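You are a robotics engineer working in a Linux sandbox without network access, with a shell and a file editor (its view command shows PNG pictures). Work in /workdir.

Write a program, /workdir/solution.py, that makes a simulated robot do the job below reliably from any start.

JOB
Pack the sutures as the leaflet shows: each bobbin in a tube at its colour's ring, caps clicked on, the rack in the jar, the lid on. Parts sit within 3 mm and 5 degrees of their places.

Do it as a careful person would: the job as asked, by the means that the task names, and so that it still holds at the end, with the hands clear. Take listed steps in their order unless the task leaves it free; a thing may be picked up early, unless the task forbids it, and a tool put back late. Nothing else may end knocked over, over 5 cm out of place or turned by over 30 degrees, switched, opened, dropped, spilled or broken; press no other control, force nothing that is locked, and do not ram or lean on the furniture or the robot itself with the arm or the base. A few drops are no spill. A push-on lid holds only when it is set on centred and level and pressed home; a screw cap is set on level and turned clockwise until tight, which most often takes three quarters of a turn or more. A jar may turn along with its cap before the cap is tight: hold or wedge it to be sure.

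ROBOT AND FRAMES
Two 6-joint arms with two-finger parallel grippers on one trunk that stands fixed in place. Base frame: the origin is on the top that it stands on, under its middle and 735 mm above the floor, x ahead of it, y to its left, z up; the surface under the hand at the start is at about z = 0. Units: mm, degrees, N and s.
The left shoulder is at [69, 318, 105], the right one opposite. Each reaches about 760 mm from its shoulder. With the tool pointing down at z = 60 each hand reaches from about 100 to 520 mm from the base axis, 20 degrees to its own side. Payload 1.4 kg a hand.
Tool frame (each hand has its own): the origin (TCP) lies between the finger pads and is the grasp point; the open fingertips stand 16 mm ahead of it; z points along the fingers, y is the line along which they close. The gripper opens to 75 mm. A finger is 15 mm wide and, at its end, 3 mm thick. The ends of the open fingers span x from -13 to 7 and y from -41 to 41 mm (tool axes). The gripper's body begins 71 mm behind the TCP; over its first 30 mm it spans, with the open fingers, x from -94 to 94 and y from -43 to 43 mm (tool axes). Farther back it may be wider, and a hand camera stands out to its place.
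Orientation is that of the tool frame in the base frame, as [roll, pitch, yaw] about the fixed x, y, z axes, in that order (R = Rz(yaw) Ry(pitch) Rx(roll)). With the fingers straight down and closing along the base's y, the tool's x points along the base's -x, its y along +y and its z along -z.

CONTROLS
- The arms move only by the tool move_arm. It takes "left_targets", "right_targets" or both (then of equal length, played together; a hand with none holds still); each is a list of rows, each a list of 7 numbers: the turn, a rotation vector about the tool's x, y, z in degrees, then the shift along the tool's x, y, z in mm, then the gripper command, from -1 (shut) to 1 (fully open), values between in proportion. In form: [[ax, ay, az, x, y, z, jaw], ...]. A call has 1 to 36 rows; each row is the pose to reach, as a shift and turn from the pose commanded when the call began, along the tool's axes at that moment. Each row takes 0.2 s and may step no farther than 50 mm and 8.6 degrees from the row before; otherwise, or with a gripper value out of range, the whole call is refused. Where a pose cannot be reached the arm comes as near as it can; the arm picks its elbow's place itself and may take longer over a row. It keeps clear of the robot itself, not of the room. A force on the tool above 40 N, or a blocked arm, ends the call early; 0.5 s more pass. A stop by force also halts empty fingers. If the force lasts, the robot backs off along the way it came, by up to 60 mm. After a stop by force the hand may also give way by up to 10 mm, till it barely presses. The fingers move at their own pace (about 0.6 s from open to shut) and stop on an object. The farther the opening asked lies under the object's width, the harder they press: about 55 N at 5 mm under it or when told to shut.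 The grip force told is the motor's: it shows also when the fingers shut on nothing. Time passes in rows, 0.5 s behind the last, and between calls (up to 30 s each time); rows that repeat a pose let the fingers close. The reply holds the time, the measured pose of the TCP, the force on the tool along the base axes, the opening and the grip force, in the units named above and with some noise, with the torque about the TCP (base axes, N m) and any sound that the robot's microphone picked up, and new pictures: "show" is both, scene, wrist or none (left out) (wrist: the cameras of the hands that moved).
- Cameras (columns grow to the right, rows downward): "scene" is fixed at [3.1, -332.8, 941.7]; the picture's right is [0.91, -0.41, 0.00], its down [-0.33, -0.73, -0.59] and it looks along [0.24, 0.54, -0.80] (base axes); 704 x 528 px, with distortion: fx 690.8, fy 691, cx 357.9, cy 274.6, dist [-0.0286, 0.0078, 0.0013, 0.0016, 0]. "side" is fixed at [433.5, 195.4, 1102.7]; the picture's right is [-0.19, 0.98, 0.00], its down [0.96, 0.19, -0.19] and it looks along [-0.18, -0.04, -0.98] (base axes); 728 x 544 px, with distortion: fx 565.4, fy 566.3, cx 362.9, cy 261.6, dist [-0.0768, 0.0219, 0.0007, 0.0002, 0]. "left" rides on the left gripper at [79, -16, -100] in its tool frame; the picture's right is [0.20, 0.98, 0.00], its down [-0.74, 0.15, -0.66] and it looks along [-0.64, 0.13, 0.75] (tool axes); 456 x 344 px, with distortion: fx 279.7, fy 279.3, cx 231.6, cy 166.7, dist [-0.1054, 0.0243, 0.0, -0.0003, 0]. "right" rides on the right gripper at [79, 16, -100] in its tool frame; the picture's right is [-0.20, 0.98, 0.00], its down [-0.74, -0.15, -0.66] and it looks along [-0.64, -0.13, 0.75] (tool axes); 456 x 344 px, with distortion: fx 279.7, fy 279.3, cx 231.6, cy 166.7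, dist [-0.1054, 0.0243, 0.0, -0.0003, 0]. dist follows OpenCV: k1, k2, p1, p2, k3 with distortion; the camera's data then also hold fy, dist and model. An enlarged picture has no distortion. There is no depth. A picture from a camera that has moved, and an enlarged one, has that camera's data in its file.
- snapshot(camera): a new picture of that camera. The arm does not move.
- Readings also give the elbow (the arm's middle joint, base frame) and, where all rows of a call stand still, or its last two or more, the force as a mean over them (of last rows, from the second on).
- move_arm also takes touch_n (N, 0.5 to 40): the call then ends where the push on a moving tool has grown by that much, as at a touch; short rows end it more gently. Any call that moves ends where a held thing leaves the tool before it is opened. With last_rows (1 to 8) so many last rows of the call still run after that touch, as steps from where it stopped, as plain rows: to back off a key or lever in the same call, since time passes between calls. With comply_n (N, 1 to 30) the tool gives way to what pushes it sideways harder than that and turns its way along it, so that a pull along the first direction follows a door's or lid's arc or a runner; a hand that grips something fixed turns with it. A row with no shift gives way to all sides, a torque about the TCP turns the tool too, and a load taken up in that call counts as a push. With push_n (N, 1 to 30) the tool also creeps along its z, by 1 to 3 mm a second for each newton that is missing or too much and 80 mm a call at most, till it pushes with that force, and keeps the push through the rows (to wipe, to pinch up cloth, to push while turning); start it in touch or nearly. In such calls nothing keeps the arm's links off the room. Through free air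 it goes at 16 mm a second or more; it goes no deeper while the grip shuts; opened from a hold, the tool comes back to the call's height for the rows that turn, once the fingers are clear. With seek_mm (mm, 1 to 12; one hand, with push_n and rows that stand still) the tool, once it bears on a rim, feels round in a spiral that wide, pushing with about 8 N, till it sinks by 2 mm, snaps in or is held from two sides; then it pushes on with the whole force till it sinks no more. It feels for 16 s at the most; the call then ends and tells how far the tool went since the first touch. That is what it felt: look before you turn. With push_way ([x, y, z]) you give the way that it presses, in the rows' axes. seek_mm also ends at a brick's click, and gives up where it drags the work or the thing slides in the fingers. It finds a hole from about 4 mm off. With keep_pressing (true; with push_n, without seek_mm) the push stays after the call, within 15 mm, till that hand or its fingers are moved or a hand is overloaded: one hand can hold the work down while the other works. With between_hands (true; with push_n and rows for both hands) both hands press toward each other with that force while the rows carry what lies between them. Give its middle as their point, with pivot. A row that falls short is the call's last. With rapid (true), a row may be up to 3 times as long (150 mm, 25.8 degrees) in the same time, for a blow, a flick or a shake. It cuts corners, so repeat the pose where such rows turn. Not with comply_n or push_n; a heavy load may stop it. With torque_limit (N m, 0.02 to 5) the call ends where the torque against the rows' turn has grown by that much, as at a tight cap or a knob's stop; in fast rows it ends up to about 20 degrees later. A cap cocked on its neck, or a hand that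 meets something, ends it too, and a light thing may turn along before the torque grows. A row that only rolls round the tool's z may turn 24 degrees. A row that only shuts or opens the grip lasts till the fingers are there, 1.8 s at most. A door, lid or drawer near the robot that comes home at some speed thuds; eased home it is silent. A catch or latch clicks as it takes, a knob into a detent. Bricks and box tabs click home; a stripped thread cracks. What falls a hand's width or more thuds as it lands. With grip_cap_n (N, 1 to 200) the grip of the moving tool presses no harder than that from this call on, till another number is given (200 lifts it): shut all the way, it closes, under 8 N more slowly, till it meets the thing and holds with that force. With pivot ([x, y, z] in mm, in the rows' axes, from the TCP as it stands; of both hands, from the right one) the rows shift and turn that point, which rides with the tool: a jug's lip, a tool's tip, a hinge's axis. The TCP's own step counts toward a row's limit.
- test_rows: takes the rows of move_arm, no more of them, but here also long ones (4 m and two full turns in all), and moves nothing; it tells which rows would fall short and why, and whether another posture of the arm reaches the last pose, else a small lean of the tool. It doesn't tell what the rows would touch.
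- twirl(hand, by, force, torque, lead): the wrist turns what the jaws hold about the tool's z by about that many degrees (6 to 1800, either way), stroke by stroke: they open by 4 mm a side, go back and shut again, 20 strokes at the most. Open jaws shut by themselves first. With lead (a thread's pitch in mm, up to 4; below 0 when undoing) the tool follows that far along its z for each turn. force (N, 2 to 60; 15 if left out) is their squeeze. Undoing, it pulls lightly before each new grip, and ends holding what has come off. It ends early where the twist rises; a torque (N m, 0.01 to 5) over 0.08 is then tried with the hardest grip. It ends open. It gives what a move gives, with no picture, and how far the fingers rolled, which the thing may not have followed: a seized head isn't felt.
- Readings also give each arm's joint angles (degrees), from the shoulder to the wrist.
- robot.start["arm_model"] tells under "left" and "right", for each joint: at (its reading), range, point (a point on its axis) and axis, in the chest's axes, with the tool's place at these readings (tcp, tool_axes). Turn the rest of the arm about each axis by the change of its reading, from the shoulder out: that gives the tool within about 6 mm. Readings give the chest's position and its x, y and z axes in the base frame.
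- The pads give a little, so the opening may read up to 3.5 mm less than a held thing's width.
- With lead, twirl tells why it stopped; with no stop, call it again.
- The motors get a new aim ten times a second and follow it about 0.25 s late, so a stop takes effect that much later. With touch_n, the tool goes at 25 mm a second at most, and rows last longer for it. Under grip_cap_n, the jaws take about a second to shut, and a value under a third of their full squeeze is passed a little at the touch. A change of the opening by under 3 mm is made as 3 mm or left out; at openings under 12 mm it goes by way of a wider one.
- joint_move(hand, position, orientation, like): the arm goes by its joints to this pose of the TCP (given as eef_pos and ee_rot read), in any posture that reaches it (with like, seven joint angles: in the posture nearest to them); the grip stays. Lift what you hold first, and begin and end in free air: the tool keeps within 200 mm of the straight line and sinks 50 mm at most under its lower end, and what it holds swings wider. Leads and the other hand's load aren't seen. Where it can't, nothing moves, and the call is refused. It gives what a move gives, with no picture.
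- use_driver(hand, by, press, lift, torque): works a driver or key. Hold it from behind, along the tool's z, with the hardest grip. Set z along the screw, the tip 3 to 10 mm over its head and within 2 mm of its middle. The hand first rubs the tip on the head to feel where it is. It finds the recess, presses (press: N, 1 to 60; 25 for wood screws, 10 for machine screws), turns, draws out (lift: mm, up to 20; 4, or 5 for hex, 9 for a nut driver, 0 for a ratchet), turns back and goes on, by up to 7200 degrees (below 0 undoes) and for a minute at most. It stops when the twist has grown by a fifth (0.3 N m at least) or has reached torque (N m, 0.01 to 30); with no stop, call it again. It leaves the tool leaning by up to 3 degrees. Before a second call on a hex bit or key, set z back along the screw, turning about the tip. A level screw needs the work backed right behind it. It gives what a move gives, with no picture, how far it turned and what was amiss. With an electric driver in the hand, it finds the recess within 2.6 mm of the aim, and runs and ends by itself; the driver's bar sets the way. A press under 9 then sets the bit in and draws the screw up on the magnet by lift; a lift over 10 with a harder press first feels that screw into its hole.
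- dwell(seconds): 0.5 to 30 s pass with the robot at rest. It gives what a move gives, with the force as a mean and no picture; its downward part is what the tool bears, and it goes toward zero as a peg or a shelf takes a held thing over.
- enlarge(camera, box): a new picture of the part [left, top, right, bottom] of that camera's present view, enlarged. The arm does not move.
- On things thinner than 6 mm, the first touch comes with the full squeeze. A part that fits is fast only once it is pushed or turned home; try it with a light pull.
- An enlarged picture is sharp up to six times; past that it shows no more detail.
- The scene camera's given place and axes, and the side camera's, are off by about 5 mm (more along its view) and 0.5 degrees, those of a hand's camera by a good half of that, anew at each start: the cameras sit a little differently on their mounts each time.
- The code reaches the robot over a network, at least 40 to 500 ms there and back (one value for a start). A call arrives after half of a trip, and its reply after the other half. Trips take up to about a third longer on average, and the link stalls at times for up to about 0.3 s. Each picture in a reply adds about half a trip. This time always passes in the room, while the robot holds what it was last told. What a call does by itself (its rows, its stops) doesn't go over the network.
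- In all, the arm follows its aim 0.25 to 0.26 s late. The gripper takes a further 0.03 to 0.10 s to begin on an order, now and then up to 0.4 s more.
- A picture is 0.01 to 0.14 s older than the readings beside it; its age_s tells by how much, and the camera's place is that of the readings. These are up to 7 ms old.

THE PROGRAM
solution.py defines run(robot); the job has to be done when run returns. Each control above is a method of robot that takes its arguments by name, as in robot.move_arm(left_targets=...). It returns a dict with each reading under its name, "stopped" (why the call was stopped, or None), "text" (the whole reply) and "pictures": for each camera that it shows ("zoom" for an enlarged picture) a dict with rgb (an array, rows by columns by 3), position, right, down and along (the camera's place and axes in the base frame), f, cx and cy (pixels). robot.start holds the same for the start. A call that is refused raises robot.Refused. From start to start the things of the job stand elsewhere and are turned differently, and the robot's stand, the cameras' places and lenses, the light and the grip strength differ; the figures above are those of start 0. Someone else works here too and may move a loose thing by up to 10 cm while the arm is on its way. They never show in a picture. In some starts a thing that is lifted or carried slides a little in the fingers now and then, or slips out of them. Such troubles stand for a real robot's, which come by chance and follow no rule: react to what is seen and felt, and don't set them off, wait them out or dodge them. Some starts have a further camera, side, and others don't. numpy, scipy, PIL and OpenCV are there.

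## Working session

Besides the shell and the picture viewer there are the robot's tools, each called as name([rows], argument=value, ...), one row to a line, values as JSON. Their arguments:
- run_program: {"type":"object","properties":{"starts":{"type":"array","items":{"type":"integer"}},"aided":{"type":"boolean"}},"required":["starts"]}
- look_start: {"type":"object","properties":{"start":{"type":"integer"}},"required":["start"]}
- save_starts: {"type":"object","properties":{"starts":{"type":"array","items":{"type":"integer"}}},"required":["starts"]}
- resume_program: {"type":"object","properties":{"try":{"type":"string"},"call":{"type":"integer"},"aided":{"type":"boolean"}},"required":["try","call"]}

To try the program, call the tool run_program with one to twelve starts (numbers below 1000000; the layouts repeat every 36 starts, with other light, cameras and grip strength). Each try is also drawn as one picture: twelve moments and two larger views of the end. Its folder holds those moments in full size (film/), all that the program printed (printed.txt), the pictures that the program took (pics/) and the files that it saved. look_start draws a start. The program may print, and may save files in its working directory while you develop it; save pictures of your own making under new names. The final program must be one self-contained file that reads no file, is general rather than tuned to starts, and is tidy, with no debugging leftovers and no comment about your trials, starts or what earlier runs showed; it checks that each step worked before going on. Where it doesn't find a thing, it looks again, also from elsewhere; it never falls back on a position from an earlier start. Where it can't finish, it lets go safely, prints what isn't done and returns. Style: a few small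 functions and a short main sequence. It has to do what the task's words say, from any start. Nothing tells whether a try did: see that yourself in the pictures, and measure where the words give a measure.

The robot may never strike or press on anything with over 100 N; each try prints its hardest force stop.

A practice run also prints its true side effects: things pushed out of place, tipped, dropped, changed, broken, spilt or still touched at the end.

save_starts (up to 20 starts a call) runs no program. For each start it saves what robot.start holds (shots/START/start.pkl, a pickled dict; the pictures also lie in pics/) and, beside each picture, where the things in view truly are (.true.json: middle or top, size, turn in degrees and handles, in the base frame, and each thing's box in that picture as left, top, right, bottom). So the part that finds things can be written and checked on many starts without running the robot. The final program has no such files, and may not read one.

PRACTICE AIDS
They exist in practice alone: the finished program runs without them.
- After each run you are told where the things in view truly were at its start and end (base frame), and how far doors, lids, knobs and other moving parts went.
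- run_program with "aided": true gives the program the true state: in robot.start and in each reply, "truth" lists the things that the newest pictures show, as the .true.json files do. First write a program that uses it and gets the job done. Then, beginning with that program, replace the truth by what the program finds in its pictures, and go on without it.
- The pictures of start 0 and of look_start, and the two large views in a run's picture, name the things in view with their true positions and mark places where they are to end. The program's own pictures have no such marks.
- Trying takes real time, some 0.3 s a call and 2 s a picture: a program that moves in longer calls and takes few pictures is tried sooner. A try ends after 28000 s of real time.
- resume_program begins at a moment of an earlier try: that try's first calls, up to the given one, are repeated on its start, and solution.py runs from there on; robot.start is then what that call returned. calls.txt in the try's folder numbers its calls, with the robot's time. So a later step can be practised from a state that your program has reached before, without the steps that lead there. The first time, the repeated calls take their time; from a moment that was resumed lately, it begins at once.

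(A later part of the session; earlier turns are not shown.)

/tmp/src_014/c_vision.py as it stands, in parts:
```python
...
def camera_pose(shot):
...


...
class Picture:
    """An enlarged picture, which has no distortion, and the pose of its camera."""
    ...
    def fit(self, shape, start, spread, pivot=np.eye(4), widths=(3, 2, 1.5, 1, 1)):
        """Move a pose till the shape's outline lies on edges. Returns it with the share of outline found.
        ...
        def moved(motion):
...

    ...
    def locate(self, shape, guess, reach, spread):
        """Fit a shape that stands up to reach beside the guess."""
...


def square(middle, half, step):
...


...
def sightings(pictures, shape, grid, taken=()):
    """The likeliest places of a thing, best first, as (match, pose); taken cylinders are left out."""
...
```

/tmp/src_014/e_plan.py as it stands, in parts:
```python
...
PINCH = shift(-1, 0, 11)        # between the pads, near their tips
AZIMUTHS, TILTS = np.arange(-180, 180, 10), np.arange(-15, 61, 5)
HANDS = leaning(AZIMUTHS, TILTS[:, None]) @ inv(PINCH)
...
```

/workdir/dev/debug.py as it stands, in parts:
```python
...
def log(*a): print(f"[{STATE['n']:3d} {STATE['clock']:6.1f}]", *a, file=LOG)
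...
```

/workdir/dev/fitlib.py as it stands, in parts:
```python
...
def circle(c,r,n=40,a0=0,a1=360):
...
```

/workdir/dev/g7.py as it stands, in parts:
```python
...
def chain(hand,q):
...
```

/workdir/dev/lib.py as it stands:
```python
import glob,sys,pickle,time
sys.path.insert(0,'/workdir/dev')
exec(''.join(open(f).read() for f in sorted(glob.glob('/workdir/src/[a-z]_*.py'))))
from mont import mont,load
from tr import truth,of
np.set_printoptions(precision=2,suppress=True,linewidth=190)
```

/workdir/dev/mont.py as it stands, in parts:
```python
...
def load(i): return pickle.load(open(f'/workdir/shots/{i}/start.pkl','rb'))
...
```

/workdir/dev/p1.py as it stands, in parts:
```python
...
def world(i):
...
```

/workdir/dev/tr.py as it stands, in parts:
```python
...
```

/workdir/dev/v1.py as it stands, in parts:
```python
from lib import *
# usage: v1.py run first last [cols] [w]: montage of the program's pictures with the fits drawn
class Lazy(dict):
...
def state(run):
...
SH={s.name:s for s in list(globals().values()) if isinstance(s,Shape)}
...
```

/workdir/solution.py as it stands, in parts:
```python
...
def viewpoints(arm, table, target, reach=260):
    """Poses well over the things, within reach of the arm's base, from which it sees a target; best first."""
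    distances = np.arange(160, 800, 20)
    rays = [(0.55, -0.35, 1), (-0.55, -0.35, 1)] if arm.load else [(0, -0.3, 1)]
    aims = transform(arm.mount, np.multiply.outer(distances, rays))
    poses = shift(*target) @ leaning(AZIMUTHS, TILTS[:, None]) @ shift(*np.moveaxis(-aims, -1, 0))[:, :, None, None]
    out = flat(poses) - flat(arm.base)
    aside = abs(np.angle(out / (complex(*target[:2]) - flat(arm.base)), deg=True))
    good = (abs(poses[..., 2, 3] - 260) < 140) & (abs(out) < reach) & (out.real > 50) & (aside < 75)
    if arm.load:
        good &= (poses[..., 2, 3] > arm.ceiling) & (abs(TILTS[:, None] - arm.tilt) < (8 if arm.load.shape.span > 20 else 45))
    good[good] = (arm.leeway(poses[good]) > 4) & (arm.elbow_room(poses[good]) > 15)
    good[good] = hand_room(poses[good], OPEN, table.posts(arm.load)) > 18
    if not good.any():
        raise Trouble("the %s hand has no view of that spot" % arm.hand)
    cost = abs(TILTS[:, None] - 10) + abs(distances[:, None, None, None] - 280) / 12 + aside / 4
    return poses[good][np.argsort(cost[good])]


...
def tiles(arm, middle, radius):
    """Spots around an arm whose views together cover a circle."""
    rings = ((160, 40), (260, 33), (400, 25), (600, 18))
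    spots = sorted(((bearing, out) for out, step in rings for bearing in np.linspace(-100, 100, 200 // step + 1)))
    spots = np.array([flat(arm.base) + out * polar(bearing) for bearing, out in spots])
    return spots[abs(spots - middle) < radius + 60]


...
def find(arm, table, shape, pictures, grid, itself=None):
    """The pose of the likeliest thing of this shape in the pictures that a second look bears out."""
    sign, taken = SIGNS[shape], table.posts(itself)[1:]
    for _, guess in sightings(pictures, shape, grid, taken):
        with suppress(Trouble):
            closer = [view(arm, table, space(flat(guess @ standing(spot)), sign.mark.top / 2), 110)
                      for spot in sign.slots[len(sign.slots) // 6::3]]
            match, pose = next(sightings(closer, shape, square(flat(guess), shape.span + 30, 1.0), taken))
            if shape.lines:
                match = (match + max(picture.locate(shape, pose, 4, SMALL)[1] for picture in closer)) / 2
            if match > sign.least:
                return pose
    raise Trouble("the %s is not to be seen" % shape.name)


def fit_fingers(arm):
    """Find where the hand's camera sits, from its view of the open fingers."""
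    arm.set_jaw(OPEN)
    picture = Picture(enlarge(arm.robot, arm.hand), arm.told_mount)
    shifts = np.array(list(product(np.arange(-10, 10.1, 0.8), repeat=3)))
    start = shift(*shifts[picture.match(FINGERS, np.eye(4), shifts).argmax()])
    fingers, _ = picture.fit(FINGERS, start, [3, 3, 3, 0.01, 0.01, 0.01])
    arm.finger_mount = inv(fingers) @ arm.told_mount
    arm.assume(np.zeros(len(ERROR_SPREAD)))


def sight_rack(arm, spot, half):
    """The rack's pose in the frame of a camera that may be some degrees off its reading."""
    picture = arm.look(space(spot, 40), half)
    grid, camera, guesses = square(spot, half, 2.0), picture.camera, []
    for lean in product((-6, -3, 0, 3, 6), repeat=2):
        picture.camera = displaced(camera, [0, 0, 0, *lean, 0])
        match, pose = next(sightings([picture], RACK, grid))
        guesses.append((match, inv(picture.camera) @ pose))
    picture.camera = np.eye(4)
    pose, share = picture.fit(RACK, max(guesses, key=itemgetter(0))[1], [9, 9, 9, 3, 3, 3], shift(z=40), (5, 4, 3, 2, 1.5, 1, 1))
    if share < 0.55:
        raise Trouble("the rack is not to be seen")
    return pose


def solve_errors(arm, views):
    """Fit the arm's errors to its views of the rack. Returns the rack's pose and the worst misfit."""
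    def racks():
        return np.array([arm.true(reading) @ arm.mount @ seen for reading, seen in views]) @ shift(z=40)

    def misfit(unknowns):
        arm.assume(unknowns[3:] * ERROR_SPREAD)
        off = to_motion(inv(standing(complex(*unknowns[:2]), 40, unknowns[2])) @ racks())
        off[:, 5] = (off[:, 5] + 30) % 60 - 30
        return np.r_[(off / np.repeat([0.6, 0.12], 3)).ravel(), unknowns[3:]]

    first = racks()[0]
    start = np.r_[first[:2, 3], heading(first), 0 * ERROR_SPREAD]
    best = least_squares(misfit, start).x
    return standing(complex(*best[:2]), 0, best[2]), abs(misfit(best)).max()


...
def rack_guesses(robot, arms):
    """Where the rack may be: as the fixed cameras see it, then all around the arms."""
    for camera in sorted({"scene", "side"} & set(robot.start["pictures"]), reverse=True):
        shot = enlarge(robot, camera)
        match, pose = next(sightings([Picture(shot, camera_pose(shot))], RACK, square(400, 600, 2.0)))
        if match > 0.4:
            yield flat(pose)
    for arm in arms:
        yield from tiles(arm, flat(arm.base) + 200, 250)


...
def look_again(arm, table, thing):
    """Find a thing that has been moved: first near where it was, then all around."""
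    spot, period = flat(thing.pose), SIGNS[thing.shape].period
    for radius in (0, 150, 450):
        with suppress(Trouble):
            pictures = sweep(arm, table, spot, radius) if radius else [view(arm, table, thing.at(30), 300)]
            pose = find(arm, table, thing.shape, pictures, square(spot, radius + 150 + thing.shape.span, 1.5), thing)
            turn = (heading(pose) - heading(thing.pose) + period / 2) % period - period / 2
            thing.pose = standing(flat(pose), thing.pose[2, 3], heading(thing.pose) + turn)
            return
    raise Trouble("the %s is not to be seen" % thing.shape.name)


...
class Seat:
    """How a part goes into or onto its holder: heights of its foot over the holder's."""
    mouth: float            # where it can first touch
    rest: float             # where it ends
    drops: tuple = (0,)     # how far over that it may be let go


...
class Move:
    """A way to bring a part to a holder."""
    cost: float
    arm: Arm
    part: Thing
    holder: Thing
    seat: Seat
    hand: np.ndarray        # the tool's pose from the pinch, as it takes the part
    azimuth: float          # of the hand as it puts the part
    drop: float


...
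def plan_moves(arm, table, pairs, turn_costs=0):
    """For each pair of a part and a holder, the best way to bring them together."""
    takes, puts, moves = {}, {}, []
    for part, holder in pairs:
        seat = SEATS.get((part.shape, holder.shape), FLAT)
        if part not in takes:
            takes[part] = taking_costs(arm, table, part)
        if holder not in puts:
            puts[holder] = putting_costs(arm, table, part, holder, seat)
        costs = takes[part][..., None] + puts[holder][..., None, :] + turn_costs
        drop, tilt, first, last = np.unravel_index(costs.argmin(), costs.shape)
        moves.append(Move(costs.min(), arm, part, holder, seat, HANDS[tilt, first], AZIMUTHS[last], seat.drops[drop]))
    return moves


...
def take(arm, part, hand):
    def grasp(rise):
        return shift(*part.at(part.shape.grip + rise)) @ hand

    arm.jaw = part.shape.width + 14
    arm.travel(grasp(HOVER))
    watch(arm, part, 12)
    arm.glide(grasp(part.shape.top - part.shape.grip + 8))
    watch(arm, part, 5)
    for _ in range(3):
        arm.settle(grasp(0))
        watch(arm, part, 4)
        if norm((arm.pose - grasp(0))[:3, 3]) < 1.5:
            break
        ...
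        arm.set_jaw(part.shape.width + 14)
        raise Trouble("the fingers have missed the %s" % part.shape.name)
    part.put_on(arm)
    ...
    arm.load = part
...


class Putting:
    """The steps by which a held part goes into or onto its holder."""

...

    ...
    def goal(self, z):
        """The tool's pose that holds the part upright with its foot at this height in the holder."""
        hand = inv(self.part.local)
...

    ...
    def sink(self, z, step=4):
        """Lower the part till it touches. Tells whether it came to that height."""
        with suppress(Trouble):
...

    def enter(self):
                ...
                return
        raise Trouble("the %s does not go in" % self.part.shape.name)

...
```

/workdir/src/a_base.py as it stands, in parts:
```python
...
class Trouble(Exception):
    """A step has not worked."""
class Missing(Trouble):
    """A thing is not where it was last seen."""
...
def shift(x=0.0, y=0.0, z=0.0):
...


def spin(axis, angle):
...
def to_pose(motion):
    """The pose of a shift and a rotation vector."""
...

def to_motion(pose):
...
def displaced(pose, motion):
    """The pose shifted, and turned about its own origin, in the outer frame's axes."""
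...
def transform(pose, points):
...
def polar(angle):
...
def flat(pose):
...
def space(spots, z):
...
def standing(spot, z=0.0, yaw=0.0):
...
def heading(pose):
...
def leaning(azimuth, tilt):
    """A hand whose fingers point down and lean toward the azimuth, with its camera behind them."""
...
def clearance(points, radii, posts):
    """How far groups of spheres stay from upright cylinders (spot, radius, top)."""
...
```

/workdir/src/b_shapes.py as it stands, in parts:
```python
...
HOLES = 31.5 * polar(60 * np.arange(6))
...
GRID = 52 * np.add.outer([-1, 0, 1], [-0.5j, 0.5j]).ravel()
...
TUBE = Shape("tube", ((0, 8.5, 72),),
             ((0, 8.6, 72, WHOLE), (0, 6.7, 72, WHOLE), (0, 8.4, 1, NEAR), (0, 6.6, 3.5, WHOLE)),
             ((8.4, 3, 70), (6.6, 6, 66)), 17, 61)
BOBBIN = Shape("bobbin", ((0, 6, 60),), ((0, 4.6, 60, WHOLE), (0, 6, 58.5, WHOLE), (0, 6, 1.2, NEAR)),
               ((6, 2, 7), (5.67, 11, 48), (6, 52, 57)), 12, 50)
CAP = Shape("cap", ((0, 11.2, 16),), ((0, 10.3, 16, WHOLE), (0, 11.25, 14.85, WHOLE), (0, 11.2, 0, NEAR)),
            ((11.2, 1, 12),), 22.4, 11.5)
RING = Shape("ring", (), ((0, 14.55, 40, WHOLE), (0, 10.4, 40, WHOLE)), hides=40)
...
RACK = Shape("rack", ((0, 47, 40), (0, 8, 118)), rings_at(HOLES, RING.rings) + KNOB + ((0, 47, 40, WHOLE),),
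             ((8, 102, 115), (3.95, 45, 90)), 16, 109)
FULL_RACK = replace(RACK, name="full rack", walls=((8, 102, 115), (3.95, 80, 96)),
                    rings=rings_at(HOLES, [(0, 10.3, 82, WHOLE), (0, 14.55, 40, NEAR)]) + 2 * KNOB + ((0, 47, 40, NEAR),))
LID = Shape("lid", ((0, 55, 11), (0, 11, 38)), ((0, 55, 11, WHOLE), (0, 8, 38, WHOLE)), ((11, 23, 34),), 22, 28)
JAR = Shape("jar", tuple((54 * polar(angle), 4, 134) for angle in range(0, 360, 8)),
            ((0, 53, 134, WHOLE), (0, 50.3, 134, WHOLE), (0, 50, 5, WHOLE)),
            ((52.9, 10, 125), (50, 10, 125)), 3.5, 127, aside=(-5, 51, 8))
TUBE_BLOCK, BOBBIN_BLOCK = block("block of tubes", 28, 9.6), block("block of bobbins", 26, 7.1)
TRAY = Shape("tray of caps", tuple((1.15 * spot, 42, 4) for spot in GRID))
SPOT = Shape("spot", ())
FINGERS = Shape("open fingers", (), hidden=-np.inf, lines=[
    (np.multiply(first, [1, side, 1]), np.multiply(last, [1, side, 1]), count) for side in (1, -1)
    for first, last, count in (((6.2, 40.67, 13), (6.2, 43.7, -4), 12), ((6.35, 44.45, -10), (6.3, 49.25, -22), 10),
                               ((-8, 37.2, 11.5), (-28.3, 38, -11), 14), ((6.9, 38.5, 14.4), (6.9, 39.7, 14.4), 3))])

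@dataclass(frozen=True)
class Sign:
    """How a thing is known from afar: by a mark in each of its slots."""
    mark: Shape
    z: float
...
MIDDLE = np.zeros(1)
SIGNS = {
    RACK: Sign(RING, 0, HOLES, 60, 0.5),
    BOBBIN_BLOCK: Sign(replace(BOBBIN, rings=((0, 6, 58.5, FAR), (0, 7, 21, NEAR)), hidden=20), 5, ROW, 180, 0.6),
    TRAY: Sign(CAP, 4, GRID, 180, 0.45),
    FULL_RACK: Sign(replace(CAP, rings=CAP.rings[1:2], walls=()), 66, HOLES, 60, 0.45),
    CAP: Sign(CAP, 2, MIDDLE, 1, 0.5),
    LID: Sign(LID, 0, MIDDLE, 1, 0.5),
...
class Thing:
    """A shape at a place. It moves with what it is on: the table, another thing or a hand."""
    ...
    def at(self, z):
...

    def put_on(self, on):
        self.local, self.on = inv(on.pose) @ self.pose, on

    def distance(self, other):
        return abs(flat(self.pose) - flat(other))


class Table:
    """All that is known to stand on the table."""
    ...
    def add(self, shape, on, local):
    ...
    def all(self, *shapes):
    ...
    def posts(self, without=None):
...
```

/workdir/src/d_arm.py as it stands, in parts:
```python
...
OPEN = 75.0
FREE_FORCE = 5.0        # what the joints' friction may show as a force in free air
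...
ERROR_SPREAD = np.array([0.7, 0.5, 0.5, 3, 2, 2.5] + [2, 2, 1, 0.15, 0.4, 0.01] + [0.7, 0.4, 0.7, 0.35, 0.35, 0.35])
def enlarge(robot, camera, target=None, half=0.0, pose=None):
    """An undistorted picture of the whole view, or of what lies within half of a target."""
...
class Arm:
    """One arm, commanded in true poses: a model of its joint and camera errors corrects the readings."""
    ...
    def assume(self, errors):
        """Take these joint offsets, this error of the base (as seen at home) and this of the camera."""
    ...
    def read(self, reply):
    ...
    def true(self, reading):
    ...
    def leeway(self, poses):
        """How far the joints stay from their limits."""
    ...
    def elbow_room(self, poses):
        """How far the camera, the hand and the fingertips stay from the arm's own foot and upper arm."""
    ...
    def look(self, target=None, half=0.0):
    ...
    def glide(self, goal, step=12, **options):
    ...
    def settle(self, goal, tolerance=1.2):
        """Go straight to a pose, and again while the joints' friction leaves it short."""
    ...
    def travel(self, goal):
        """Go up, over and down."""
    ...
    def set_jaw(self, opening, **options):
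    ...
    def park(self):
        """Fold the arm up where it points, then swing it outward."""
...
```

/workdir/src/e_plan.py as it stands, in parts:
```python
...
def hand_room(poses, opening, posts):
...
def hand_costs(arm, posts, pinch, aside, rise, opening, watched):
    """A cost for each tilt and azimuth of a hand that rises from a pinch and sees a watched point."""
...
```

```bash
cd /workdir; cat > src/f_find.py <<'EOF'
# ---------------------------------------------------------------- finding the things

STANDING = (3, 3, 2, 0.5, 0.5, 1.5)
IN_HOLDER = (0.7, 0.7, 0.4, 0.7, 0.7, 0.01)


def viewpoints(arm, table, target, reach):
    """Poses well over the things, within reach of the arm's base, from which it sees a target; best first."""
    distances = np.arange(160, 800, 20)
    rays = [(0.55, -0.35, 1), (-0.55, -0.35, 1)] if arm.load else [(0, -0.3, 1)]
    tilts = np.array([[arm.tilt]]) if arm.load and arm.load.shape.span > 20 else TILTS[:, None]
    aims = transform(arm.mount, np.multiply.outer(distances, rays))
    poses = shift(*target) @ leaning(AZIMUTHS, tilts) @ shift(*np.moveaxis(-aims, -1, 0))[:, :, None, None]
    out = flat(poses) - flat(arm.base)
    askew = abs(np.angle(out / (complex(*target[:2]) - flat(arm.base)), deg=True))
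    good = (abs(poses[..., 2, 3] - 260) < 140) & (abs(out) < reach) & (out.real > 50) & (askew < 75)
    if arm.load:
        good &= poses[..., 2, 3] > arm.ceiling
    good[good] = (arm.leeway(poses[good]) > 4) & (arm.elbow_room(poses[good]) > 15)
    good[good] = hand_room(poses[good], OPEN, table.posts(arm.load)) > 18
    if not good.any():
        raise Trouble("the %s hand has no view of that spot" % arm.hand)
    cost = abs(tilts - 10) + abs(distances[:, None, None, None] - 280) / 12 + askew / 4
    return poses[good][np.argsort(cost[good])]


def view(arm, table, target, half, reach=260):
    arm.travel(viewpoints(arm, table, target, reach)[0])
    return arm.look(target, half)


def tiles(arm, middle, radius):
    """Spots around an arm whose views together cover a circle."""
    rings = ((160, 40), (260, 33), (400, 25), (600, 18))
    spots = sorted(((bearing, out) for out, step in rings for bearing in np.linspace(-100, 100, 200 // step + 1)))
    spots = np.array([flat(arm.base) + out * polar(bearing) for bearing, out in spots])
    return spots[abs(spots - middle) < radius + 60]


def sweep(arm, table, middle, radius):
    pictures = []
    for spot in tiles(arm, middle, radius):
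        with suppress(Trouble):
            pictures.append(view(arm, table, space(spot, 40), 160))
    return pictures


def find(arm, table, shape, pictures, grid, itself=None):
    """The pose of the likeliest thing of this shape in the pictures that a second look bears out."""
    sign, taken = SIGNS[shape], table.posts(itself)
    taken = taken[taken[:, 2].real > 9]
    for _, guess in sightings(pictures, shape, grid, taken):
        with suppress(Trouble):
            closer = [view(arm, table, space(flat(guess @ standing(spot)), sign.z + sign.mark.top / 2), 110)
                      for spot in sign.slots[len(sign.slots) // 6::3]]
            match, pose = next(sightings(closer, shape, square(flat(guess), shape.span + 30, 1.0), taken))
            if shape.lines:
                match = (match + max(picture.locate(shape, pose, 4, STANDING)[1] for picture in closer)) / 2
            if match > sign.least:
                return pose
    raise Trouble("the %s is not to be seen" % shape.name)


def search(arm, table, thing):
    """Find a thing that has been moved: first near where it was, then all around."""
    spot, period = flat(thing.pose), SIGNS[thing.shape].period
    for radius in (0, 150, 450):
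        with suppress(Trouble):
            pictures = sweep(arm, table, spot, radius) if radius else [view(arm, table, thing.at(30), 300)]
            pose = find(arm, table, thing.shape, pictures, square(spot, radius + 150 + thing.shape.span, 1.5), thing)
            turn = (heading(pose) - heading(thing.pose) + period / 2) % period - period / 2
            thing.pose = standing(flat(pose), thing.level, heading(thing.pose) + turn)
            return
    raise Trouble("the %s is not to be seen" % thing.shape.name)


def see(picture, thing, reach=12):
    """Correct a thing's pose from a picture: first that of its root, then its own."""
    if thing.root is thing:
        guess, spread = standing(flat(thing.pose), (thing.pose[2, 3] + thing.level) / 2, heading(thing.pose)), STANDING
    else:
        see(picture, thing.root, reach)
        guess, spread, reach = thing.pose, IN_HOLDER, 1.5
    pose, share = picture.locate(thing.showing, guess, reach, spread)
    if share < LEAST_SHARES[thing.shape]:
        raise Missing(thing)
    thing.pose = pose


def close_up(arm, thing):
    shape = thing.showing
    half = max(1.3 * shape.span, (shape.top - shape.hidden) / 2, 0 if thing.root is thing else 32) + 10
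    return arm.look(thing.at((shape.hidden + shape.top) / 2), half)


def watch(arm, thing):
    """Look at a thing from where the hand is."""
    see(close_up(arm, thing), thing)


def visit(arm, table, thing):
    """Go and look at a thing, and search for its root if that has been moved. Returns the picture."""
    for _ in range(3):
        picture = view(arm, table, thing.at(0.7 * thing.shape.top), min(thing.root.shape.span, 60) + 35, 400)
        with suppress(Missing):
            see(picture, thing.root, 25)
            return picture
        search(arm, table, thing.root)
    raise Missing(thing.root)


# ---------------------------------------------------------------- learning an arm's errors

def fit_fingers(arm):
    """Find where the hand's camera sits, from its view of the open fingers."""
    arm.set_jaw(OPEN)
    picture = Picture(enlarge(arm.robot, arm.hand), arm.told_mount)
    shifts = np.array(list(product(np.arange(-10, 10.1, 0.8), repeat=3)))
    start = shift(*shifts[picture.match(FINGERS, np.eye(4), shifts).argmax()])
    fingers, _ = picture.fit(FINGERS, start, [3, 3, 3, 0.01, 0.01, 0.01])
    arm.finger_mount = inv(fingers) @ arm.told_mount
    arm.assume(np.zeros(len(ERROR_SPREAD)))


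def sight_rack(arm, spot, half):
    """The rack's pose in the frame of a camera that may be some degrees off its reading, or None."""
    picture = arm.look(space(spot, 40), half)
    grid, camera, guesses = square(spot, half, 2.0), picture.camera, []
    for lean in product((-6, -3, 0, 3, 6), repeat=2):
        picture.camera = displaced(camera, [0, 0, 0, *lean, 0])
        match, pose = next(sightings([picture], RACK, grid))
        guesses.append((match, inv(picture.camera) @ pose))
    picture.camera, (_, pose) = np.eye(4), max(guesses, key=itemgetter(0))
    for _ in range(2):
        pose, share = picture.fit(RACK, pose, [9, 9, 9, 3, 3, 3], shift(z=40), (5, 4, 3, 2, 1.5, 1, 1))
    return pose if share > 0.55 else None


def solve_errors(arm, views):
    """Fit the arm's errors to its views of the rack. Returns the rack's pose and the worst misfit."""
    def racks():
        return np.array([arm.true(reading) @ arm.mount @ seen for reading, seen in views]) @ shift(z=40)

    def misfit(unknowns):
        arm.assume(unknowns[3:] * ERROR_SPREAD)
        off = to_motion(inv(standing(complex(*unknowns[:2]), 40, unknowns[2])) @ racks())
        off[:, 5] = (off[:, 5] + 30) % 60 - 30
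        return np.r_[(off / np.repeat([0.6, 0.12], 3)).ravel(), unknowns[3:]]

    first = racks()[0]
    start = np.r_[first[:2, 3], heading(first), 0 * ERROR_SPREAD]
    best = least_squares(misfit, start).x
    return standing(complex(*best[:2]), 0, best[2]), abs(misfit(best)).max()


def calibrate(arm, table, rack):
    """Learn the arm's errors, and the rack's pose, from eight views of the rack that agree."""
    views, visited, misses = [], [], 0
    while len(views) < 8:
        spot = flat(rack.pose)
        poses = viewpoints(arm, table, space(spot, 40), np.clip(abs(spot - flat(arm.base)), 260, 380 if views else 260))
        poses = poses[:2 * len(poses) // 3 + 1]
        joints = arm.joints(poses)
        novelty = np.min([norm(joints - other, axis=1) for other in visited[-7:] or [joints]], axis=0)
        arm.travel(poses[novelty.argmax()])
        visited.append(joints[novelty.argmax()])
        seen = sight_rack(arm, spot, 75 if len(views) > 1 and not misses else 130)
        misses = misses + 1 if seen is None else 0
        if misses > (2 if views else 0) or len(visited) > 30:
            raise Trouble("the rack is not to be seen")
        if not misses:
            views.append((arm.reading, seen))
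            rack.pose, worst = solve_errors(arm, views)
            if worst > 6 and len(views) > 1:
                del views[:-1]
                rack.pose, _ = solve_errors(arm, views)


def nearest(arms, spot):
    return min(arms, key=lambda arm: abs(flat(arm.base) - spot))


def rack_guesses(robot, arms):
    """Where the rack may be: as the fixed cameras see it, then all around the arms."""
    for camera in sorted({"scene", "side"} & set(robot.start["pictures"]), reverse=True):
        shot = enlarge(robot, camera)
        match, pose = next(sightings([Picture(shot, camera_pose(shot))], RACK, square(400, 600, 2.0)))
        if match > 0.4:
            yield flat(pose)
    for arm in arms:
        yield from tiles(arm, flat(arm.base) + 200, 250)


def meet_rack(robot, arms, table, rack, known=()):
    """Find the rack and calibrate on it the nearest of these arms, which is returned."""
    for spot in chain(known, rack_guesses(robot, arms)):
        arm, rack.pose = nearest(arms, spot), standing(spot)
        with suppress(Trouble):
            calibrate(arm, table, rack)
            return arm
        arm.park()
    raise Trouble("the rack is not to be seen")


EOF
cat > src/g_handle.py <<'EOF'
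# ---------------------------------------------------------------- planning a move

HOVER = 28
DOABLE = 9      # the highest cost of a move that is tried


@dataclass(frozen=True)
class Seat:
    """How a part goes into or onto its holder: heights of its foot over the holder's."""
    mouth: float            # where it can first touch
    rest: float             # where it ends
    drops: tuple = (0,)     # how far over that it may be let go


SEATS = {RING: Seat(40, 4), SPOT: Seat(23, 0), (BOBBIN, TUBE): Seat(72, 4, (28, 36, 44)), (CAP, TUBE): Seat(72, 62),
         (FULL_RACK, JAR): Seat(134, 5), (LID, JAR): Seat(134, 126)}


@dataclass
class Move:
    """A way to bring a part to a holder."""
    cost: float
    arm: Arm
    part: Thing
    holder: Thing
    seat: Seat
    hand: np.ndarray        # the tool's pose from the pinch, as it takes the part
    azimuth: float          # of the hand as it puts the part
    drop: float


def taking_costs(arm, table, part):
    if arm.load is part:
        off = abs(TILTS - arm.tilt)
        return np.where(off == off.min(), 0, np.inf)[:, None] + 0 * AZIMUTHS
    shape = part.shape
    return hand_costs(arm, table.posts(part), part.at(shape.grip), shape.aside, HOVER, shape.width + 12, part.at(shape.top))


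def putting_costs(arm, table, part, holder, seat):
    shape, watched = part.shape, holder.at(seat.mouth + 4 + max(0, part.shape.grip - 61))
    return np.array([hand_costs(arm, table.posts(part), holder.at(seat.rest + drop + shape.grip), shape.aside,
                                seat.mouth + 8 - seat.rest - drop, shape.width + 5, watched) + (drop - seat.drops[0]) / 40
                     for drop in seat.drops])


def plan_moves(arm, table, pairs, turn_costs=0):
    """For each pair of a part and a holder, the best way to bring them together."""
    takes, puts, moves = {}, {}, []
    for part, holder in pairs:
        seat = SEATS.get(holder.shape) or SEATS[part.shape, holder.shape]
        if part not in takes:
            takes[part] = taking_costs(arm, table, part)
        if holder not in puts:
            puts[holder] = putting_costs(arm, table, part, holder, seat)
        costs = takes[part][..., None] + puts[holder][..., None, :] + turn_costs
        drop, tilt, first, last = np.unravel_index(costs.argmin(), costs.shape)
        hand = HANDS[tilt, first] @ shift(*part.shape.aside)
        moves.append(Move(min(costs.min(), 2 * DOABLE), arm, part, holder, seat, hand, AZIMUTHS[last], seat.drops[drop]))
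    return moves


def share_out(moves):
    """The cheapest choice of moves that gives each part a holder of its own."""
    parts, holders = (list(dict.fromkeys(map(attrgetter(role), moves))) for role in ("part", "holder"))
    places = {(parts.index(move.part), holders.index(move.holder)): move for move in moves}
    costs = np.full((len(parts), len(holders)), np.inf)
    for place, move in places.items():
        costs[place] = move.cost ** 2
    return [places[place] for place in zip(*linear_sum_assignment(costs))]


def free_spots(table, arms, thing):
    """Spots between the things and the arms where there is room for this thing."""
    corners = space(np.array([flat(other.pose) for other in table.things] + [flat(arm.base) for arm in arms]), 0)
    spots = square(flat(thing.pose), 450, 30).ravel()
    spots = spots[Delaunay(corners[:, :2]).find_simplex(space(spots, 0)[:, :2]) >= 0]
    return spots[clearance(space(spots, 0)[:, None], thing.shape.span + 18, table.posts(thing)[1:]) > 0]


def plan_relay(arms, table, part, holder):
    """A move that sets the part, or what it is to go into, down where one arm can bring them together."""
    base = flat(nearest(arms, flat((holder if holder.shape is JAR else part).pose)).base)
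    loose = [thing for thing in (holder.root, part) if thing.root is thing]
    thing = max(loose, key=lambda thing: abs(thing.distance(base) - 350))
    spots = free_spots(table, arms, thing)
    spots = spots[np.argsort(abs(abs(spots - base) - 350) + 0.3 * thing.distance(spots))[:20]]
    offset = flat(holder.pose) - flat(thing.pose)
    turn = np.angle((base - flat(thing.pose)) / offset, deg=True) if thing in holder.holders else 0
    turn_costs = 0.5 * abs(polar(AZIMUTHS - AZIMUTHS[:, None]) - polar(turn))
    pairs = [(thing, Thing(SPOT, table, standing(spot))) for spot in spots]
    moves = plan_moves(nearest(arms, flat(thing.pose)), table, pairs, turn_costs)
    for limit in (2, DOABLE):
        for move in moves:
            if move.cost < limit:
                return move
    raise Trouble("the %s is out of reach" % thing.shape.name)


def plan_next(arms, table, pairs):
    """The hardest of the moves that can be made now, or else one that prepares for them."""
    for arm in arms:
        if arm.load:
            moves = plan_moves(arm, table, [pair for pair in pairs if pair[0] is arm.load])
            moves = [move for move in moves if move.cost < DOABLE] or plan_moves(arm, table, [(arm.load, arm.load.home)])
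            return min(moves, key=attrgetter("cost"))
    moves = min((share_out(plan_moves(arm, table, pairs)) for arm in arms), key=lambda moves: sum(move.cost for move in moves))
    log('COSTS', np.sort([move.cost for move in moves]))
    doable = [move for move in moves if move.cost < DOABLE]
    return max(doable, key=attrgetter("cost")) if doable else plan_relay(arms, table, moves[0].part, moves[0].holder)


# ---------------------------------------------------------------- taking and putting

GRIP_FORCE = 45
IN_HAND = (1, 0.5, 1, 0.4, 0.6, 0.4)
NUDGES = 1.5 * np.array([0, 0, 1, -1, 1j, -1j, 2, -2])


def feel_load(arm):
    """Make sure that the part is still held. If not, it is to be looked for where it was taken."""
    part = arm.load
    if arm.opening < part.shape.width - 4:
        arm.load = None
        part.go_home()
        raise Missing(part)


def watch_load(arm):
    """Correct the pose of the held part from a picture; it may have slid or swung between the pads."""
    feel_load(arm)
    part = arm.load
    picture, pinch = close_up(arm, part), inv(part.local) @ PINCH
    pose, share = picture.fit(part.shape, part.pose, IN_HAND, pinch)
    if share < 0.58:
        slides = np.array(list(product(np.arange(-3, 3.1, 0.75), [0], np.arange(-9, 9.1, 0.5)))) @ pinch[:3, :3].T
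        swings = part.pose @ pinch @ spin(1, np.arange(-15, 15.1, 0.75)) @ inv(pinch)
        matches = np.array([picture.match(part.shape, swung, slides) for swung in swings])
        swing, slide = np.unravel_index(matches.argmax(), matches.shape)
        other, its_share = picture.fit(part.shape, swings[swing] @ shift(*slides[slide]), IN_HAND, pinch)
        pose = other if its_share > share + 0.08 else pose
    part.pose = pose


def take(arm, part, hand):
    shape = part.shape

    def grasp(rise):
        return shift(*part.at(shape.grip + rise)) @ hand

    arm.jaw = shape.width + 14
    arm.travel(grasp(HOVER))
    watch(arm, part)
    arm.glide(grasp(shape.top - shape.grip + 8))
    watch(arm, part)
    for tolerance in (1.5, 1.5, 2, 3.5):
        arm.settle(grasp(0))
        watch(arm, part)
        if norm((arm.pose - grasp(0))[:3, 3]) < tolerance:
            break
    else:
        raise Trouble("the fingers do not get to the %s" % shape.name)
    arm.set_jaw(0, grip_cap_n=GRIP_FORCE)
    if abs(arm.opening + 1 - shape.width) > 3:
        arm.set_jaw(shape.width + 14)
        raise Trouble("the fingers have missed the %s" % shape.name)
    part.leave_for(arm)
    part.local[1, 3] -= (part.local @ shift(z=shape.grip))[1, 3] + shape.aside[1]
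    arm.load = part
    arm.glide(shift(z=HOVER + 5) @ arm.pose, 8)
    watch_load(arm)


class Putting:
    """The steps by which a held part goes into or onto its holder."""

    def __init__(self, move, table):
        self.arm, self.part, self.holder, self.seat = move.arm, move.part, move.holder, move.seat
        self.azimuth, self.drop, self.table = move.azimuth, move.drop, table

    def target(self, z, nudge=0):
        return shift(*self.holder.at(self.seat.mouth) + space(nudge * polar(self.azimuth), z - self.seat.mouth))

    def goal(self, z, nudge=0):
        """The tool's pose that holds the part upright with its foot at this height in the holder."""
        hand = inv(self.part.local)
        return self.target(z, nudge) @ spin(2, self.azimuth + 180 - heading(hand)) @ hand

    @property
    def height(self):
        return (self.part.pose - self.target(0))[2, 3]

    def approach(self):
        """Come over the holder. The jar is looked at from aside, as the load will hide it."""
        arm, holder = self.arm, self.holder
        if holder.shape is JAR:
            see(view(arm, self.table, holder.at(110), 85, 420), holder, 25)
        arm.travel(self.goal(self.seat.mouth + HOVER))
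        watch_load(arm)
        if holder.root.shape is RACK:
            watch(arm, holder if holder.shape is TUBE else holder.root)

    def aim(self, z, nudge=0):
        arm, root = self.arm, self.holder.root
        for _ in range(3):
            arm.settle(self.goal(z, nudge))
            watch_load(arm)
            if root.shape is not SPOT and (root.shape is not JAR or z < 30):
                watch(arm, root)
            log('OFF', round(self.part.distance(flat(self.target(0, nudge))), 2), 'height', round(self.height - z, 2))
            if self.part.distance(flat(self.target(0, nudge))) < 1:
                break

    def sink(self, z, nudge=0):
        """Lower the part till it touches. Tells whether it came to that height."""
        with suppress(Trouble):
            self.arm.glide(self.goal(z, nudge), 4, touch_n=10)
        log('SINK', z, round(self.height, 2), self.arm.force)
        return self.height < z + 3.5

    def enter(self, nudge):
        """Try to bring the part through the holder's mouth and down. Tells whether it went."""
        seat = self.seat
        self.aim(seat.mouth + 3.5, nudge)
        self.arm.glide(self.goal(seat.mouth - 5, nudge), 2)
        log('ENTER', round(self.height - seat.mouth, 2), self.arm.force)
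        if self.arm.force[2] > FREE_FORCE or self.height > seat.mouth - 2:
            return False
        if (self.part.shape, self.holder.shape) == (CAP, TUBE):
            return self.click()
        if (self.part.shape, self.holder.shape) == (FULL_RACK, JAR):
            if not self.sink(seat.rest + 8, nudge):
                return False
            self.aim(seat.rest + 5)
            nudge = 0
        return self.sink(seat.rest + self.drop - 0.5, nudge)

    def click(self):
        """Press the cap ever harder. Tells whether it was heard to snap on."""
        for depth in range(4, 26, 3):
            self.arm.glide(self.goal(self.seat.rest - depth), 2)
            log('PRESS', depth, round(self.height, 2), self.arm.force, self.arm.heard)
            if "snap" in self.arm.heard or self.arm.force[2] > 28:
                break
        self.arm.glide(self.goal(self.seat.rest))
        return "snap" in self.arm.heard

    def let_go(self):
        arm, part, holder = self.arm, self.part, self.holder
        arm.set_jaw(part.shape.width + 4.5)
        arm.load = None
        part.level = holder.level + self.seat.rest
        pose = standing(flat(holder.pose), holder.pose[2, 3] + self.seat.rest, heading(part.pose))
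        part.on = holder.on if holder.shape is SPOT else holder
        part.pose = pose
        arm.glide(shift(z=HOVER) @ arm.pose, 8)

    def confirm(self):
        """See that the part is there, if need be from elsewhere."""
        for _ in range(3):
            with suppress(Missing):
                return watch(self.arm, self.part)
            visit(self.arm, self.table, self.part)
        self.part.go_home()
        raise Missing(self.part)

    def measure(self):
        """See that the rack or the lid sits level and in the middle of the jar."""
        if self.part.shape is FULL_RACK:
            picture = close_up(self.arm, self.holder)
            see(picture, self.holder)
            see(picture, self.part)
        off = to_motion(self.part.local @ shift(z=-self.seat.rest))
        log('SEATED', self.part.shape.name, off)
        if norm(off[:2]) > (2.5 if self.part.shape is FULL_RACK else 6) or off[2] > 3.5 or self.part.pose[2, 2] < 0.999:
            raise Trouble("the %s does not sit right" % self.part.shape.name)

    def run(self):
        self.arm.heard = ""
        for attempt, nudge in enumerate(NUDGES):
            if attempt == 0 or self.holder.shape is JAR:
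                self.approach()
            if self.enter(nudge):
                break
        else:
            raise Trouble("the %s does not go in" % self.part.shape.name)
        self.let_go()
        self.confirm()
        if self.holder.shape is JAR:
            self.measure()


EOF
cat > src/h_job.py <<'EOF'
# ---------------------------------------------------------------- the job

class Job:
    """The two arms, of which one works at a time, and what they know of the table."""

    def __init__(self, robot):
        self.robot, self.table = robot, Table()
        self.both = [Arm(robot, hand) for hand in ("left", "right")]
        self.arms = []          # those that are calibrated
        self.arm = None         # the one that is out over the table

    def use(self, arm):
        if self.arm not in (None, arm):
            self.arm.park()
        self.arm = arm
        return arm

    def visit(self, thing):
        """Look at a thing with the arm that holds something, or else with the nearest."""
        arm = self.arm if self.arm.load else nearest(self.arms, flat(thing.pose))
        return visit(self.use(arm), self.table, thing)

    def carry_out(self, move):
        log('MOVE', move.arm.hand, move.part.shape.name, 'to', move.holder.shape.name, 'cost', round(move.cost, 2), 'tilt', round(np.degrees(np.arccos(-move.hand[2, 2]))), 'az', round(heading(move.hand) + 180), move.azimuth, 'drop', move.drop)
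        if not self.use(move.arm).load:
            take(move.arm, move.part, move.hand)
        Putting(move, self.table).run()

    def recover(self, trouble):
        """Look anew at what is missing or, after any other trouble, at all that is near the hand."""
        log('RECOVER', trouble)
        if self.arm.load:
            self.arm.set_jaw(0)
            with suppress(Missing):
                feel_load(self.arm)
        if isinstance(trouble, Missing):
            suspects = [trouble.thing.root]
        else:
            suspects = [thing for thing in self.table.things if thing.root is thing and thing.on is not self.arm
                        and thing.shape in LEAST_SHARES and thing.distance(flat(self.arm.pose)) < thing.shape.span + 70]
        for thing in suspects:
            with suppress(Missing):
                self.visit(thing)

    def join(self, pairs):
        """Bring parts to holders, as these pairs allow, till each holder has one."""
        troubles = 0
        while pairs:
            move = plan_next(self.arms, self.table, pairs)
            try:
                self.carry_out(move)
                if move.holder.shape is SPOT:
                    troubles += 1
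                else:
                    pairs = [(part, holder) for part, holder in pairs if part is not move.part and holder is not move.holder]
            except Trouble as trouble:
                troubles += 1
                if troubles > 7:
                    raise
                self.recover(trouble)
            if troubles > 8:
                raise Trouble("the %s is out of reach" % move.part.shape.name)

    def withdraw(self):
        """Put back what is held, or else set it down where the hand is, and park."""
        arm = self.arm or self.both[0]
        with suppress(Trouble):
            if arm.load:
                self.carry_out(*plan_moves(arm, self.table, [(arm.load, arm.load.home)]))
        with suppress(Trouble):
            if arm.load:
                arm.glide(shift(z=-arm.load.pose[2, 3]) @ arm.pose, 4, touch_n=5)
        with suppress(Trouble):
            if arm.load:
                arm.set_jaw(arm.load.shape.width + 10)
                arm.load = None
            arm.park()


def survey(job):
    robot, table = job.robot, job.table
    for arm in job.both:
        fit_fingers(arm)
        arm.park()
    rack = table.add(RACK, table, np.eye(4))
    job.arms = [job.use(meet_rack(robot, job.both, table, rack))]
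    pictures = sweep(job.arm, table, flat(rack.pose), 430)
    for shape, part in ((BOBBIN_BLOCK, BOBBIN), (TRAY, CAP), (LID, None), (TUBE_BLOCK, TUBE), (JAR, None)):
        thing = table.add(shape, table, find(job.arm, table, shape, pictures, square(flat(rack.pose), 540, 1.5)))
        for spot in SIGNS[shape].slots if part else ():
            table.add(part, thing, standing(spot, SIGNS[shape].z))
    closer = nearest(job.both, flat(table.all(JAR)[0].pose))
    if closer is not job.arm:
        job.arms.append(meet_rack(robot, [job.use(closer)], table, rack, [flat(rack.pose)]))
    for spot in HOLES:
        table.add(RING, rack, standing(spot))


def read_colours(job, things, points):
    """The colours of some things as they differ from one another; their brightness counts half."""
    colours = np.log([job.visit(thing).colour(transform(thing.pose, points)) + 1 for thing in things])
    log('COLOURS', np.exp(colours).round().tolist())
    colours -= colours.mean(1, keepdims=True) / 2
    colours -= colours.mean(0)
    return colours / colours.std()


def match_colours(job):
    around = polar(np.arange(0, 360, 10))
    bobbins, rings = job.table.all(BOBBIN), job.table.all(RING)
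    costs = norm(read_colours(job, bobbins, space(2.5 * around, np.resize([60, 56, 52], 36)))[:, None]
                 - read_colours(job, rings, space(12.5 * around, 40)), axis=2)
    log('COLOUR COSTS', np.sort(costs, 1)[:, :2].round(2).tolist())
    for colour, (bobbin, ring) in enumerate(zip(*linear_sum_assignment(costs ** 2))):
        bobbins[bobbin].colour = rings[ring].colour = colour


def place_tubes(job):
    job.join(list(product(job.table.all(TUBE), job.table.all(RING))))


def place_bobbins(job):
    pairs = product(job.table.all(BOBBIN), job.table.all(TUBE))
    job.join([(bobbin, tube) for bobbin, tube in pairs if bobbin.colour == tube.on.colour])


def place_caps(job):
    job.join(list(product(job.table.all(CAP), job.table.all(TUBE))))


def place_rack(job):
    (rack,), (jar,) = job.table.all(RACK), job.table.all(JAR)
    rack.shape = FULL_RACK
    job.visit(rack)
    job.visit(jar)
    job.join([(rack, jar)])


def place_lid(job):
    (lid,), (jar,) = job.table.all(LID), job.table.all(JAR)
    job.join([(lid, jar)])


STEPS = (("finding the things", survey), ("matching the colours", match_colours),
         ("the tubes in the rack", place_tubes), ("the bobbins in the tubes", place_bobbins),
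         ("the caps on the tubes", place_caps), ("the rack in the jar", place_rack), ("the lid on the jar", place_lid))


def run(robot):
    job = Job(robot)
    for number, (_, step) in enumerate(STEPS):
        try:
            step(job)
        except (Trouble, robot.Refused) as trouble:
            print("Stopped: %s. Not done: %s." % (trouble, ", ".join(name for name, _ in STEPS[number:])))
            break
    job.withdraw()
EOF
python - <<'EOF'
def sub(path, old, new, count=1):
    s=open(path).read(); assert s.count(old)>=1, (path, old); open(path,'w').write(s.replace(old,new,count))
B='/workdir/src/b_shapes.py'
sub(B,'''    def put_on(self, on):
        self.local, self.on = inv(on.pose) @ self.pose, on

    def distance(self, other):
        return abs(flat(self.pose) - flat(other))
''','''    def distance(self, spots):
        return abs(flat(self.pose) - spots)

    def leave_for(self, arm):
        self.home = Thing(SPOT, self.on, self.local)
        self.home.level = self.level
        self.local, self.on = inv(arm.pose) @ self.pose, arm

    def go_home(self):
        self.on, self.local, self.level = self.home.on, self.home.local, self.home.level
''')
sub(B,'''

@dataclass(frozen=True)
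class Sign:''','''
# The share of its outline that shows a thing to be where it is looked for.
LEAST_SHARES = {TUBE: 0.3, BOBBIN: 0.35, CAP: 0.42, RACK: 0.35, FULL_RACK: 0.35, LID: 0.45, JAR: 0.3,
                TUBE_BLOCK: 0.45, BOBBIN_BLOCK: 0.38}


@dataclass(frozen=True)
class Sign:''')
sub(B,'CAP: Sign(CAP, 2, MIDDLE, 1, 0.5)','CAP: Sign(CAP, 2, MIDDLE, 1, 0.55)')
EOF
cat > dev/u2.py <<'EOF'
# true and false shares of standing fits, with the present shapes
from v1 import *
import collections
rng=np.random.default_rng(0);T=collections.defaultdict(list);Fa=collections.defaultdict(list)
for r in sys.argv[1:]:
    S=state(r);cnt=collections.Counter()
    fs=[f for f in S['fits'] if f['spread'][0]==3 and f['spread'][2]==2 and f['share']>.33];rng.shuffle(fs)
    for f in fs:
        cnt[f['name']]+=1
        if cnt[f['name']]>7: continue
        P=Picture(S['shots'][f['id']],f['camera']);s=replace(SH[f['name']],hidden=f['hidden']);p=f['pose']
        g=standing(flat(p),p[2,3],heading(p))
        T[f['name']].append(P.locate(s,g,12,STANDING)[1])
        for _ in range(2):
            q,sh=P.locate(s,standing(rng.uniform(18,45)*polar(rng.uniform(0,360)))@g,12,STANDING)
            if abs(flat(q)-flat(p))>5: Fa[f['name']].append(sh)
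for k in T: print(f'{k:18}',len(T[k]),'true',np.percentile(T[k],[0,5,50]),'false',np.percentile(Fa[k],[50,80,95,100]))
EOF
cd dev; python u2.py 014_start0 014_start1 014_start3 014_start4 014_start6 014_start7 014_start8 014_start9
```

```text
cap                56 true [0.59 0.63 0.78] false [0.21 0.26 0.3  0.32]
block of tubes     56 true [0.58 0.68 0.87] false [0.21 0.4  0.83 0.9 ]
block of bobbins   56 true [0.51 0.56 0.72] false [0.23 0.41 0.68 0.81]
rack               56 true [0.46 0.5  0.76] false [0.28 0.32 0.36 0.49]
jar                31 true [0.33 0.37 0.59] false [0.25 0.33 0.48 0.55]
lid                25 true [0.79 0.8  0.86] false [0.19 0.26 0.31 0.33]
full rack          29 true [0.47 0.48 0.55] false [0.27 0.31 0.34 0.36]
```

```bash
cd /workdir; python - <<'EOF'
def sub(path, old, new, count=1):
    s=open(path).read(); assert s.count(old)>=1, (path, old); open(path,'w').write(s.replace(old,new,count))
sub('/workdir/src/f_find.py','''    if share < LEAST_SHARES[thing.shape]:''','''    if share < LEAST_SHARES[thing.shape] + 0.008 * thing.distance(flat(pose)):''')
sub('/workdir/src/b_shapes.py','JAR: 0.3,','JAR: 0.28,')
sub('/workdir/src/b_shapes.py','RACK: 0.35, FULL_RACK: 0.35','RACK: 0.34, FULL_RACK: 0.34')
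EOF
cat > dev/fake.py <<'EOF'
# logic test without pictures: a perfect robot, fits that agree with the model
from p1 import *
import lib,os
G=lib.__dict__
OUT=[]
def log(*a):
    if a[0] in('MOVE','RECOVER'): OUT.append(a)
G['log']=log
class Fake:
    class Refused(Exception): pass
    def __init__(s,S): s.start=S;s.calls=0
    def move_arm(s,**kw):
        h='left' if 'left_targets' in kw else 'right';rows=np.array(kw[h+'_targets']);arm=s.job.both[h=='right'];s.calls+=1
        P=np.array([np.eye(4)]+[to_pose(np.r_[r[3:6],r[:3]]) for r in rows]);d=to_motion(inv(P[:-1])@P[1:])
        assert len(rows)<=36 and norm(d[:,:3],axis=1).max()<50 and norm(d[:,3:],axis=1).max()<8.6,(norm(d[:,:3],axis=1).max(),norm(d[:,3:],axis=1).max())
        poses=np.array([arm.true(arm.aim@p) for p in P[1:]]);posts=s.job.table.posts(arm.load or s.part)
        room=hand_room(poses,(arm.load.shape.width if arm.load else arm.jaw),posts).min()
        if room<0 : s.bad.append(('hand',s.part and s.part.shape.name,round(room,1)))
        if arm.load and len(rows)>9 and 'touch_n' not in kw:
            foot=(poses@arm.load.local)[:,:3,3];r=clearance(foot[:,None],0,posts+[0,arm.load.shape.span,0]).min()
            if r<-0.1 and not(len(rows)<14): s.bad.append(('load',arm.load.shape.name,round(r,1)))
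        end=arm.aim@P[-1];w=(rows[-1,6]+1)*37.5
        if w==0: w=s.part.shape.width-1
        return {h+'_eef_pos':end[:3,3],h+'_ee_rot':Rotation.from_matrix(end[:3,:3]).as_euler('xyz',degrees=True),h+'_opening':w,h+'_force':[0,0,0],'stopped':None,'heard':'snap'}
class Pic:
    def fit(s,shape,start,*a): return start,.9
    locate=fit
    def colour(s,p): return np.random.rand(3)*100
Arm.look=lambda s,*a:Pic()
_take=take
def take2(arm,part,hand): arm.robot.part=part;_take(arm,part,hand)
G['take']=take2
def make(i):
    tab,rack,arm,arms=world(i);rob=Fake(load(i));job=Job(rob);rob.job=job;job.table=tab;rob.bad=[];rob.part=None
    tr=tab.all(TRAY)[0];tab.things.remove(tab.all(CAP)[0]);jar=tab.all(JAR)[0]
    d=np.angle(flat(jar.pose)-flat(rack.pose),deg=True);tr.pose=standing(flat(tr.pose)+50*polar(d-20),0,d)
    for s in GRID: tab.add(CAP,tr,standing(s,4))
    for s in HOLES: tab.add(RING,rack,standing(s))
    job.arm=nearest(job.both,flat(rack.pose));job.arms=list(dict.fromkeys([job.arm,nearest(job.both,flat(jar.pose))]))
    for a in job.both: a.park()
    rob.bad=[]
    return job
if __name__=='__main__':
  rng=np.random.default_rng(int(os.environ.get('SEED',0)))
  for i in map(int,sys.argv[1:]):
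    t0=time.time();job=make(i);OUT.clear();note=''
    if os.environ.get('MOVE'):
        for _ in range(99):
            th=job.table.all([RACK,RACK,JAR,LID][rng.integers(4)])[0];sp=flat(th.pose)+100*polar(rng.uniform(0,360))
            if clearance(space(sp,0)[None,None],th.shape.span+5,job.table.posts(th)[1:])>0: break
        th.pose=standing(sp,0,heading(th.pose));note=f'{th.shape.name}->{sp:.0f}'
    try:
        for name,step in STEPS[1:]: step(job)
    except Trouble as e: note+=f' FAIL {name}: {e}'
    job.withdraw()
    print(i,note,job.robot.calls,round(time.time()-t0),'s',[' '.join(map(str,o[1:9])) for o in OUT if o[0]=='RECOVER' or o[4]=='spot' or o[6]>3.6 or o[4]=='jar'],job.robot.bad[:5],flush=True)
EOF
cd dev; (python fake.py 0 14 26 27 > /tmp/pa.txt 2>&1 & python fake.py 4 24 30 21 > /tmp/pb.txt 2>&1; wait); cat /tmp/pa.txt /tmp/pb.txt
```

```text
0  252 10 s ['right full rack to jar cost 0.38 tilt 35', 'right lid to jar cost 0.03 tilt 25'] []
14  FAIL the rack in the jar: the right hand has no view of that spot 258 7 s ['right rack to spot cost 0.91 tilt 25', 'right jar to spot cost 1.95 tilt 60', 'right full rack to jar cost 0.25 tilt 30', 'the right hand has no view of that spot', 'right full rack to spot cost 0.1 tilt 30'] []
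26  FAIL matching the colours: the right hand has no view of that spot 11 0 s [] []
27  FAIL the rack in the jar: the jar is out of reach 324 8 s ['right tube to ring cost 5.16 tilt 15', 'right jar to spot cost 0.51 tilt 40', 'right jar to spot cost 0.32 tilt 35', 'right jar to spot cost 0.32 tilt 35', 'right jar to spot cost 0.32 tilt 35', 'right jar to spot cost 0.32 tilt 35', 'right jar to spot cost 0.32 tilt 35', 'right jar to spot cost 0.32 tilt 35', 'right jar to spot cost 0.32 tilt 35', 'right jar to spot cost 0.32 tilt 35'] []
4  252 10 s ['right full rack to jar cost 2.23 tilt 45', 'right lid to jar cost 0.03 tilt 25'] []
24  250 7 s ['right full rack to jar cost 1.8 tilt 45', 'right lid to jar cost 0.19 tilt 35'] []
30  261 6 s ['right jar to spot cost 0.41 tilt 40', 'right full rack to jar cost 0.84 tilt 40', 'right lid to jar cost 0.08 tilt 30'] []
21  FAIL the rack in the jar: the right hand has no view of that spot 245 8 s ['right full rack to jar cost 0.23 tilt 30', 'the right hand has no view of that spot', 'right full rack to jar cost 0.19 tilt 30', 'the right hand has no view of that spot', 'right full rack to jar cost 0.19 tilt 30', 'the right hand has no view of that spot', 'right full rack to jar cost 0.19 tilt 30', 'the right hand has no view of that spot', 'right full rack to jar cost 0.19 tilt 30', 'the right hand has no view of that spot', 'right full rack to jar cost 0.19 tilt 30', 'the right hand has no view of that spot', 'right full rack to jar cost 0.19 tilt 30', 'the right hand has no view of that spot', 'right full rack to jar cost 0.19 tilt 30', 'right full rack to spot cost 0.1 tilt 30'] []
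```

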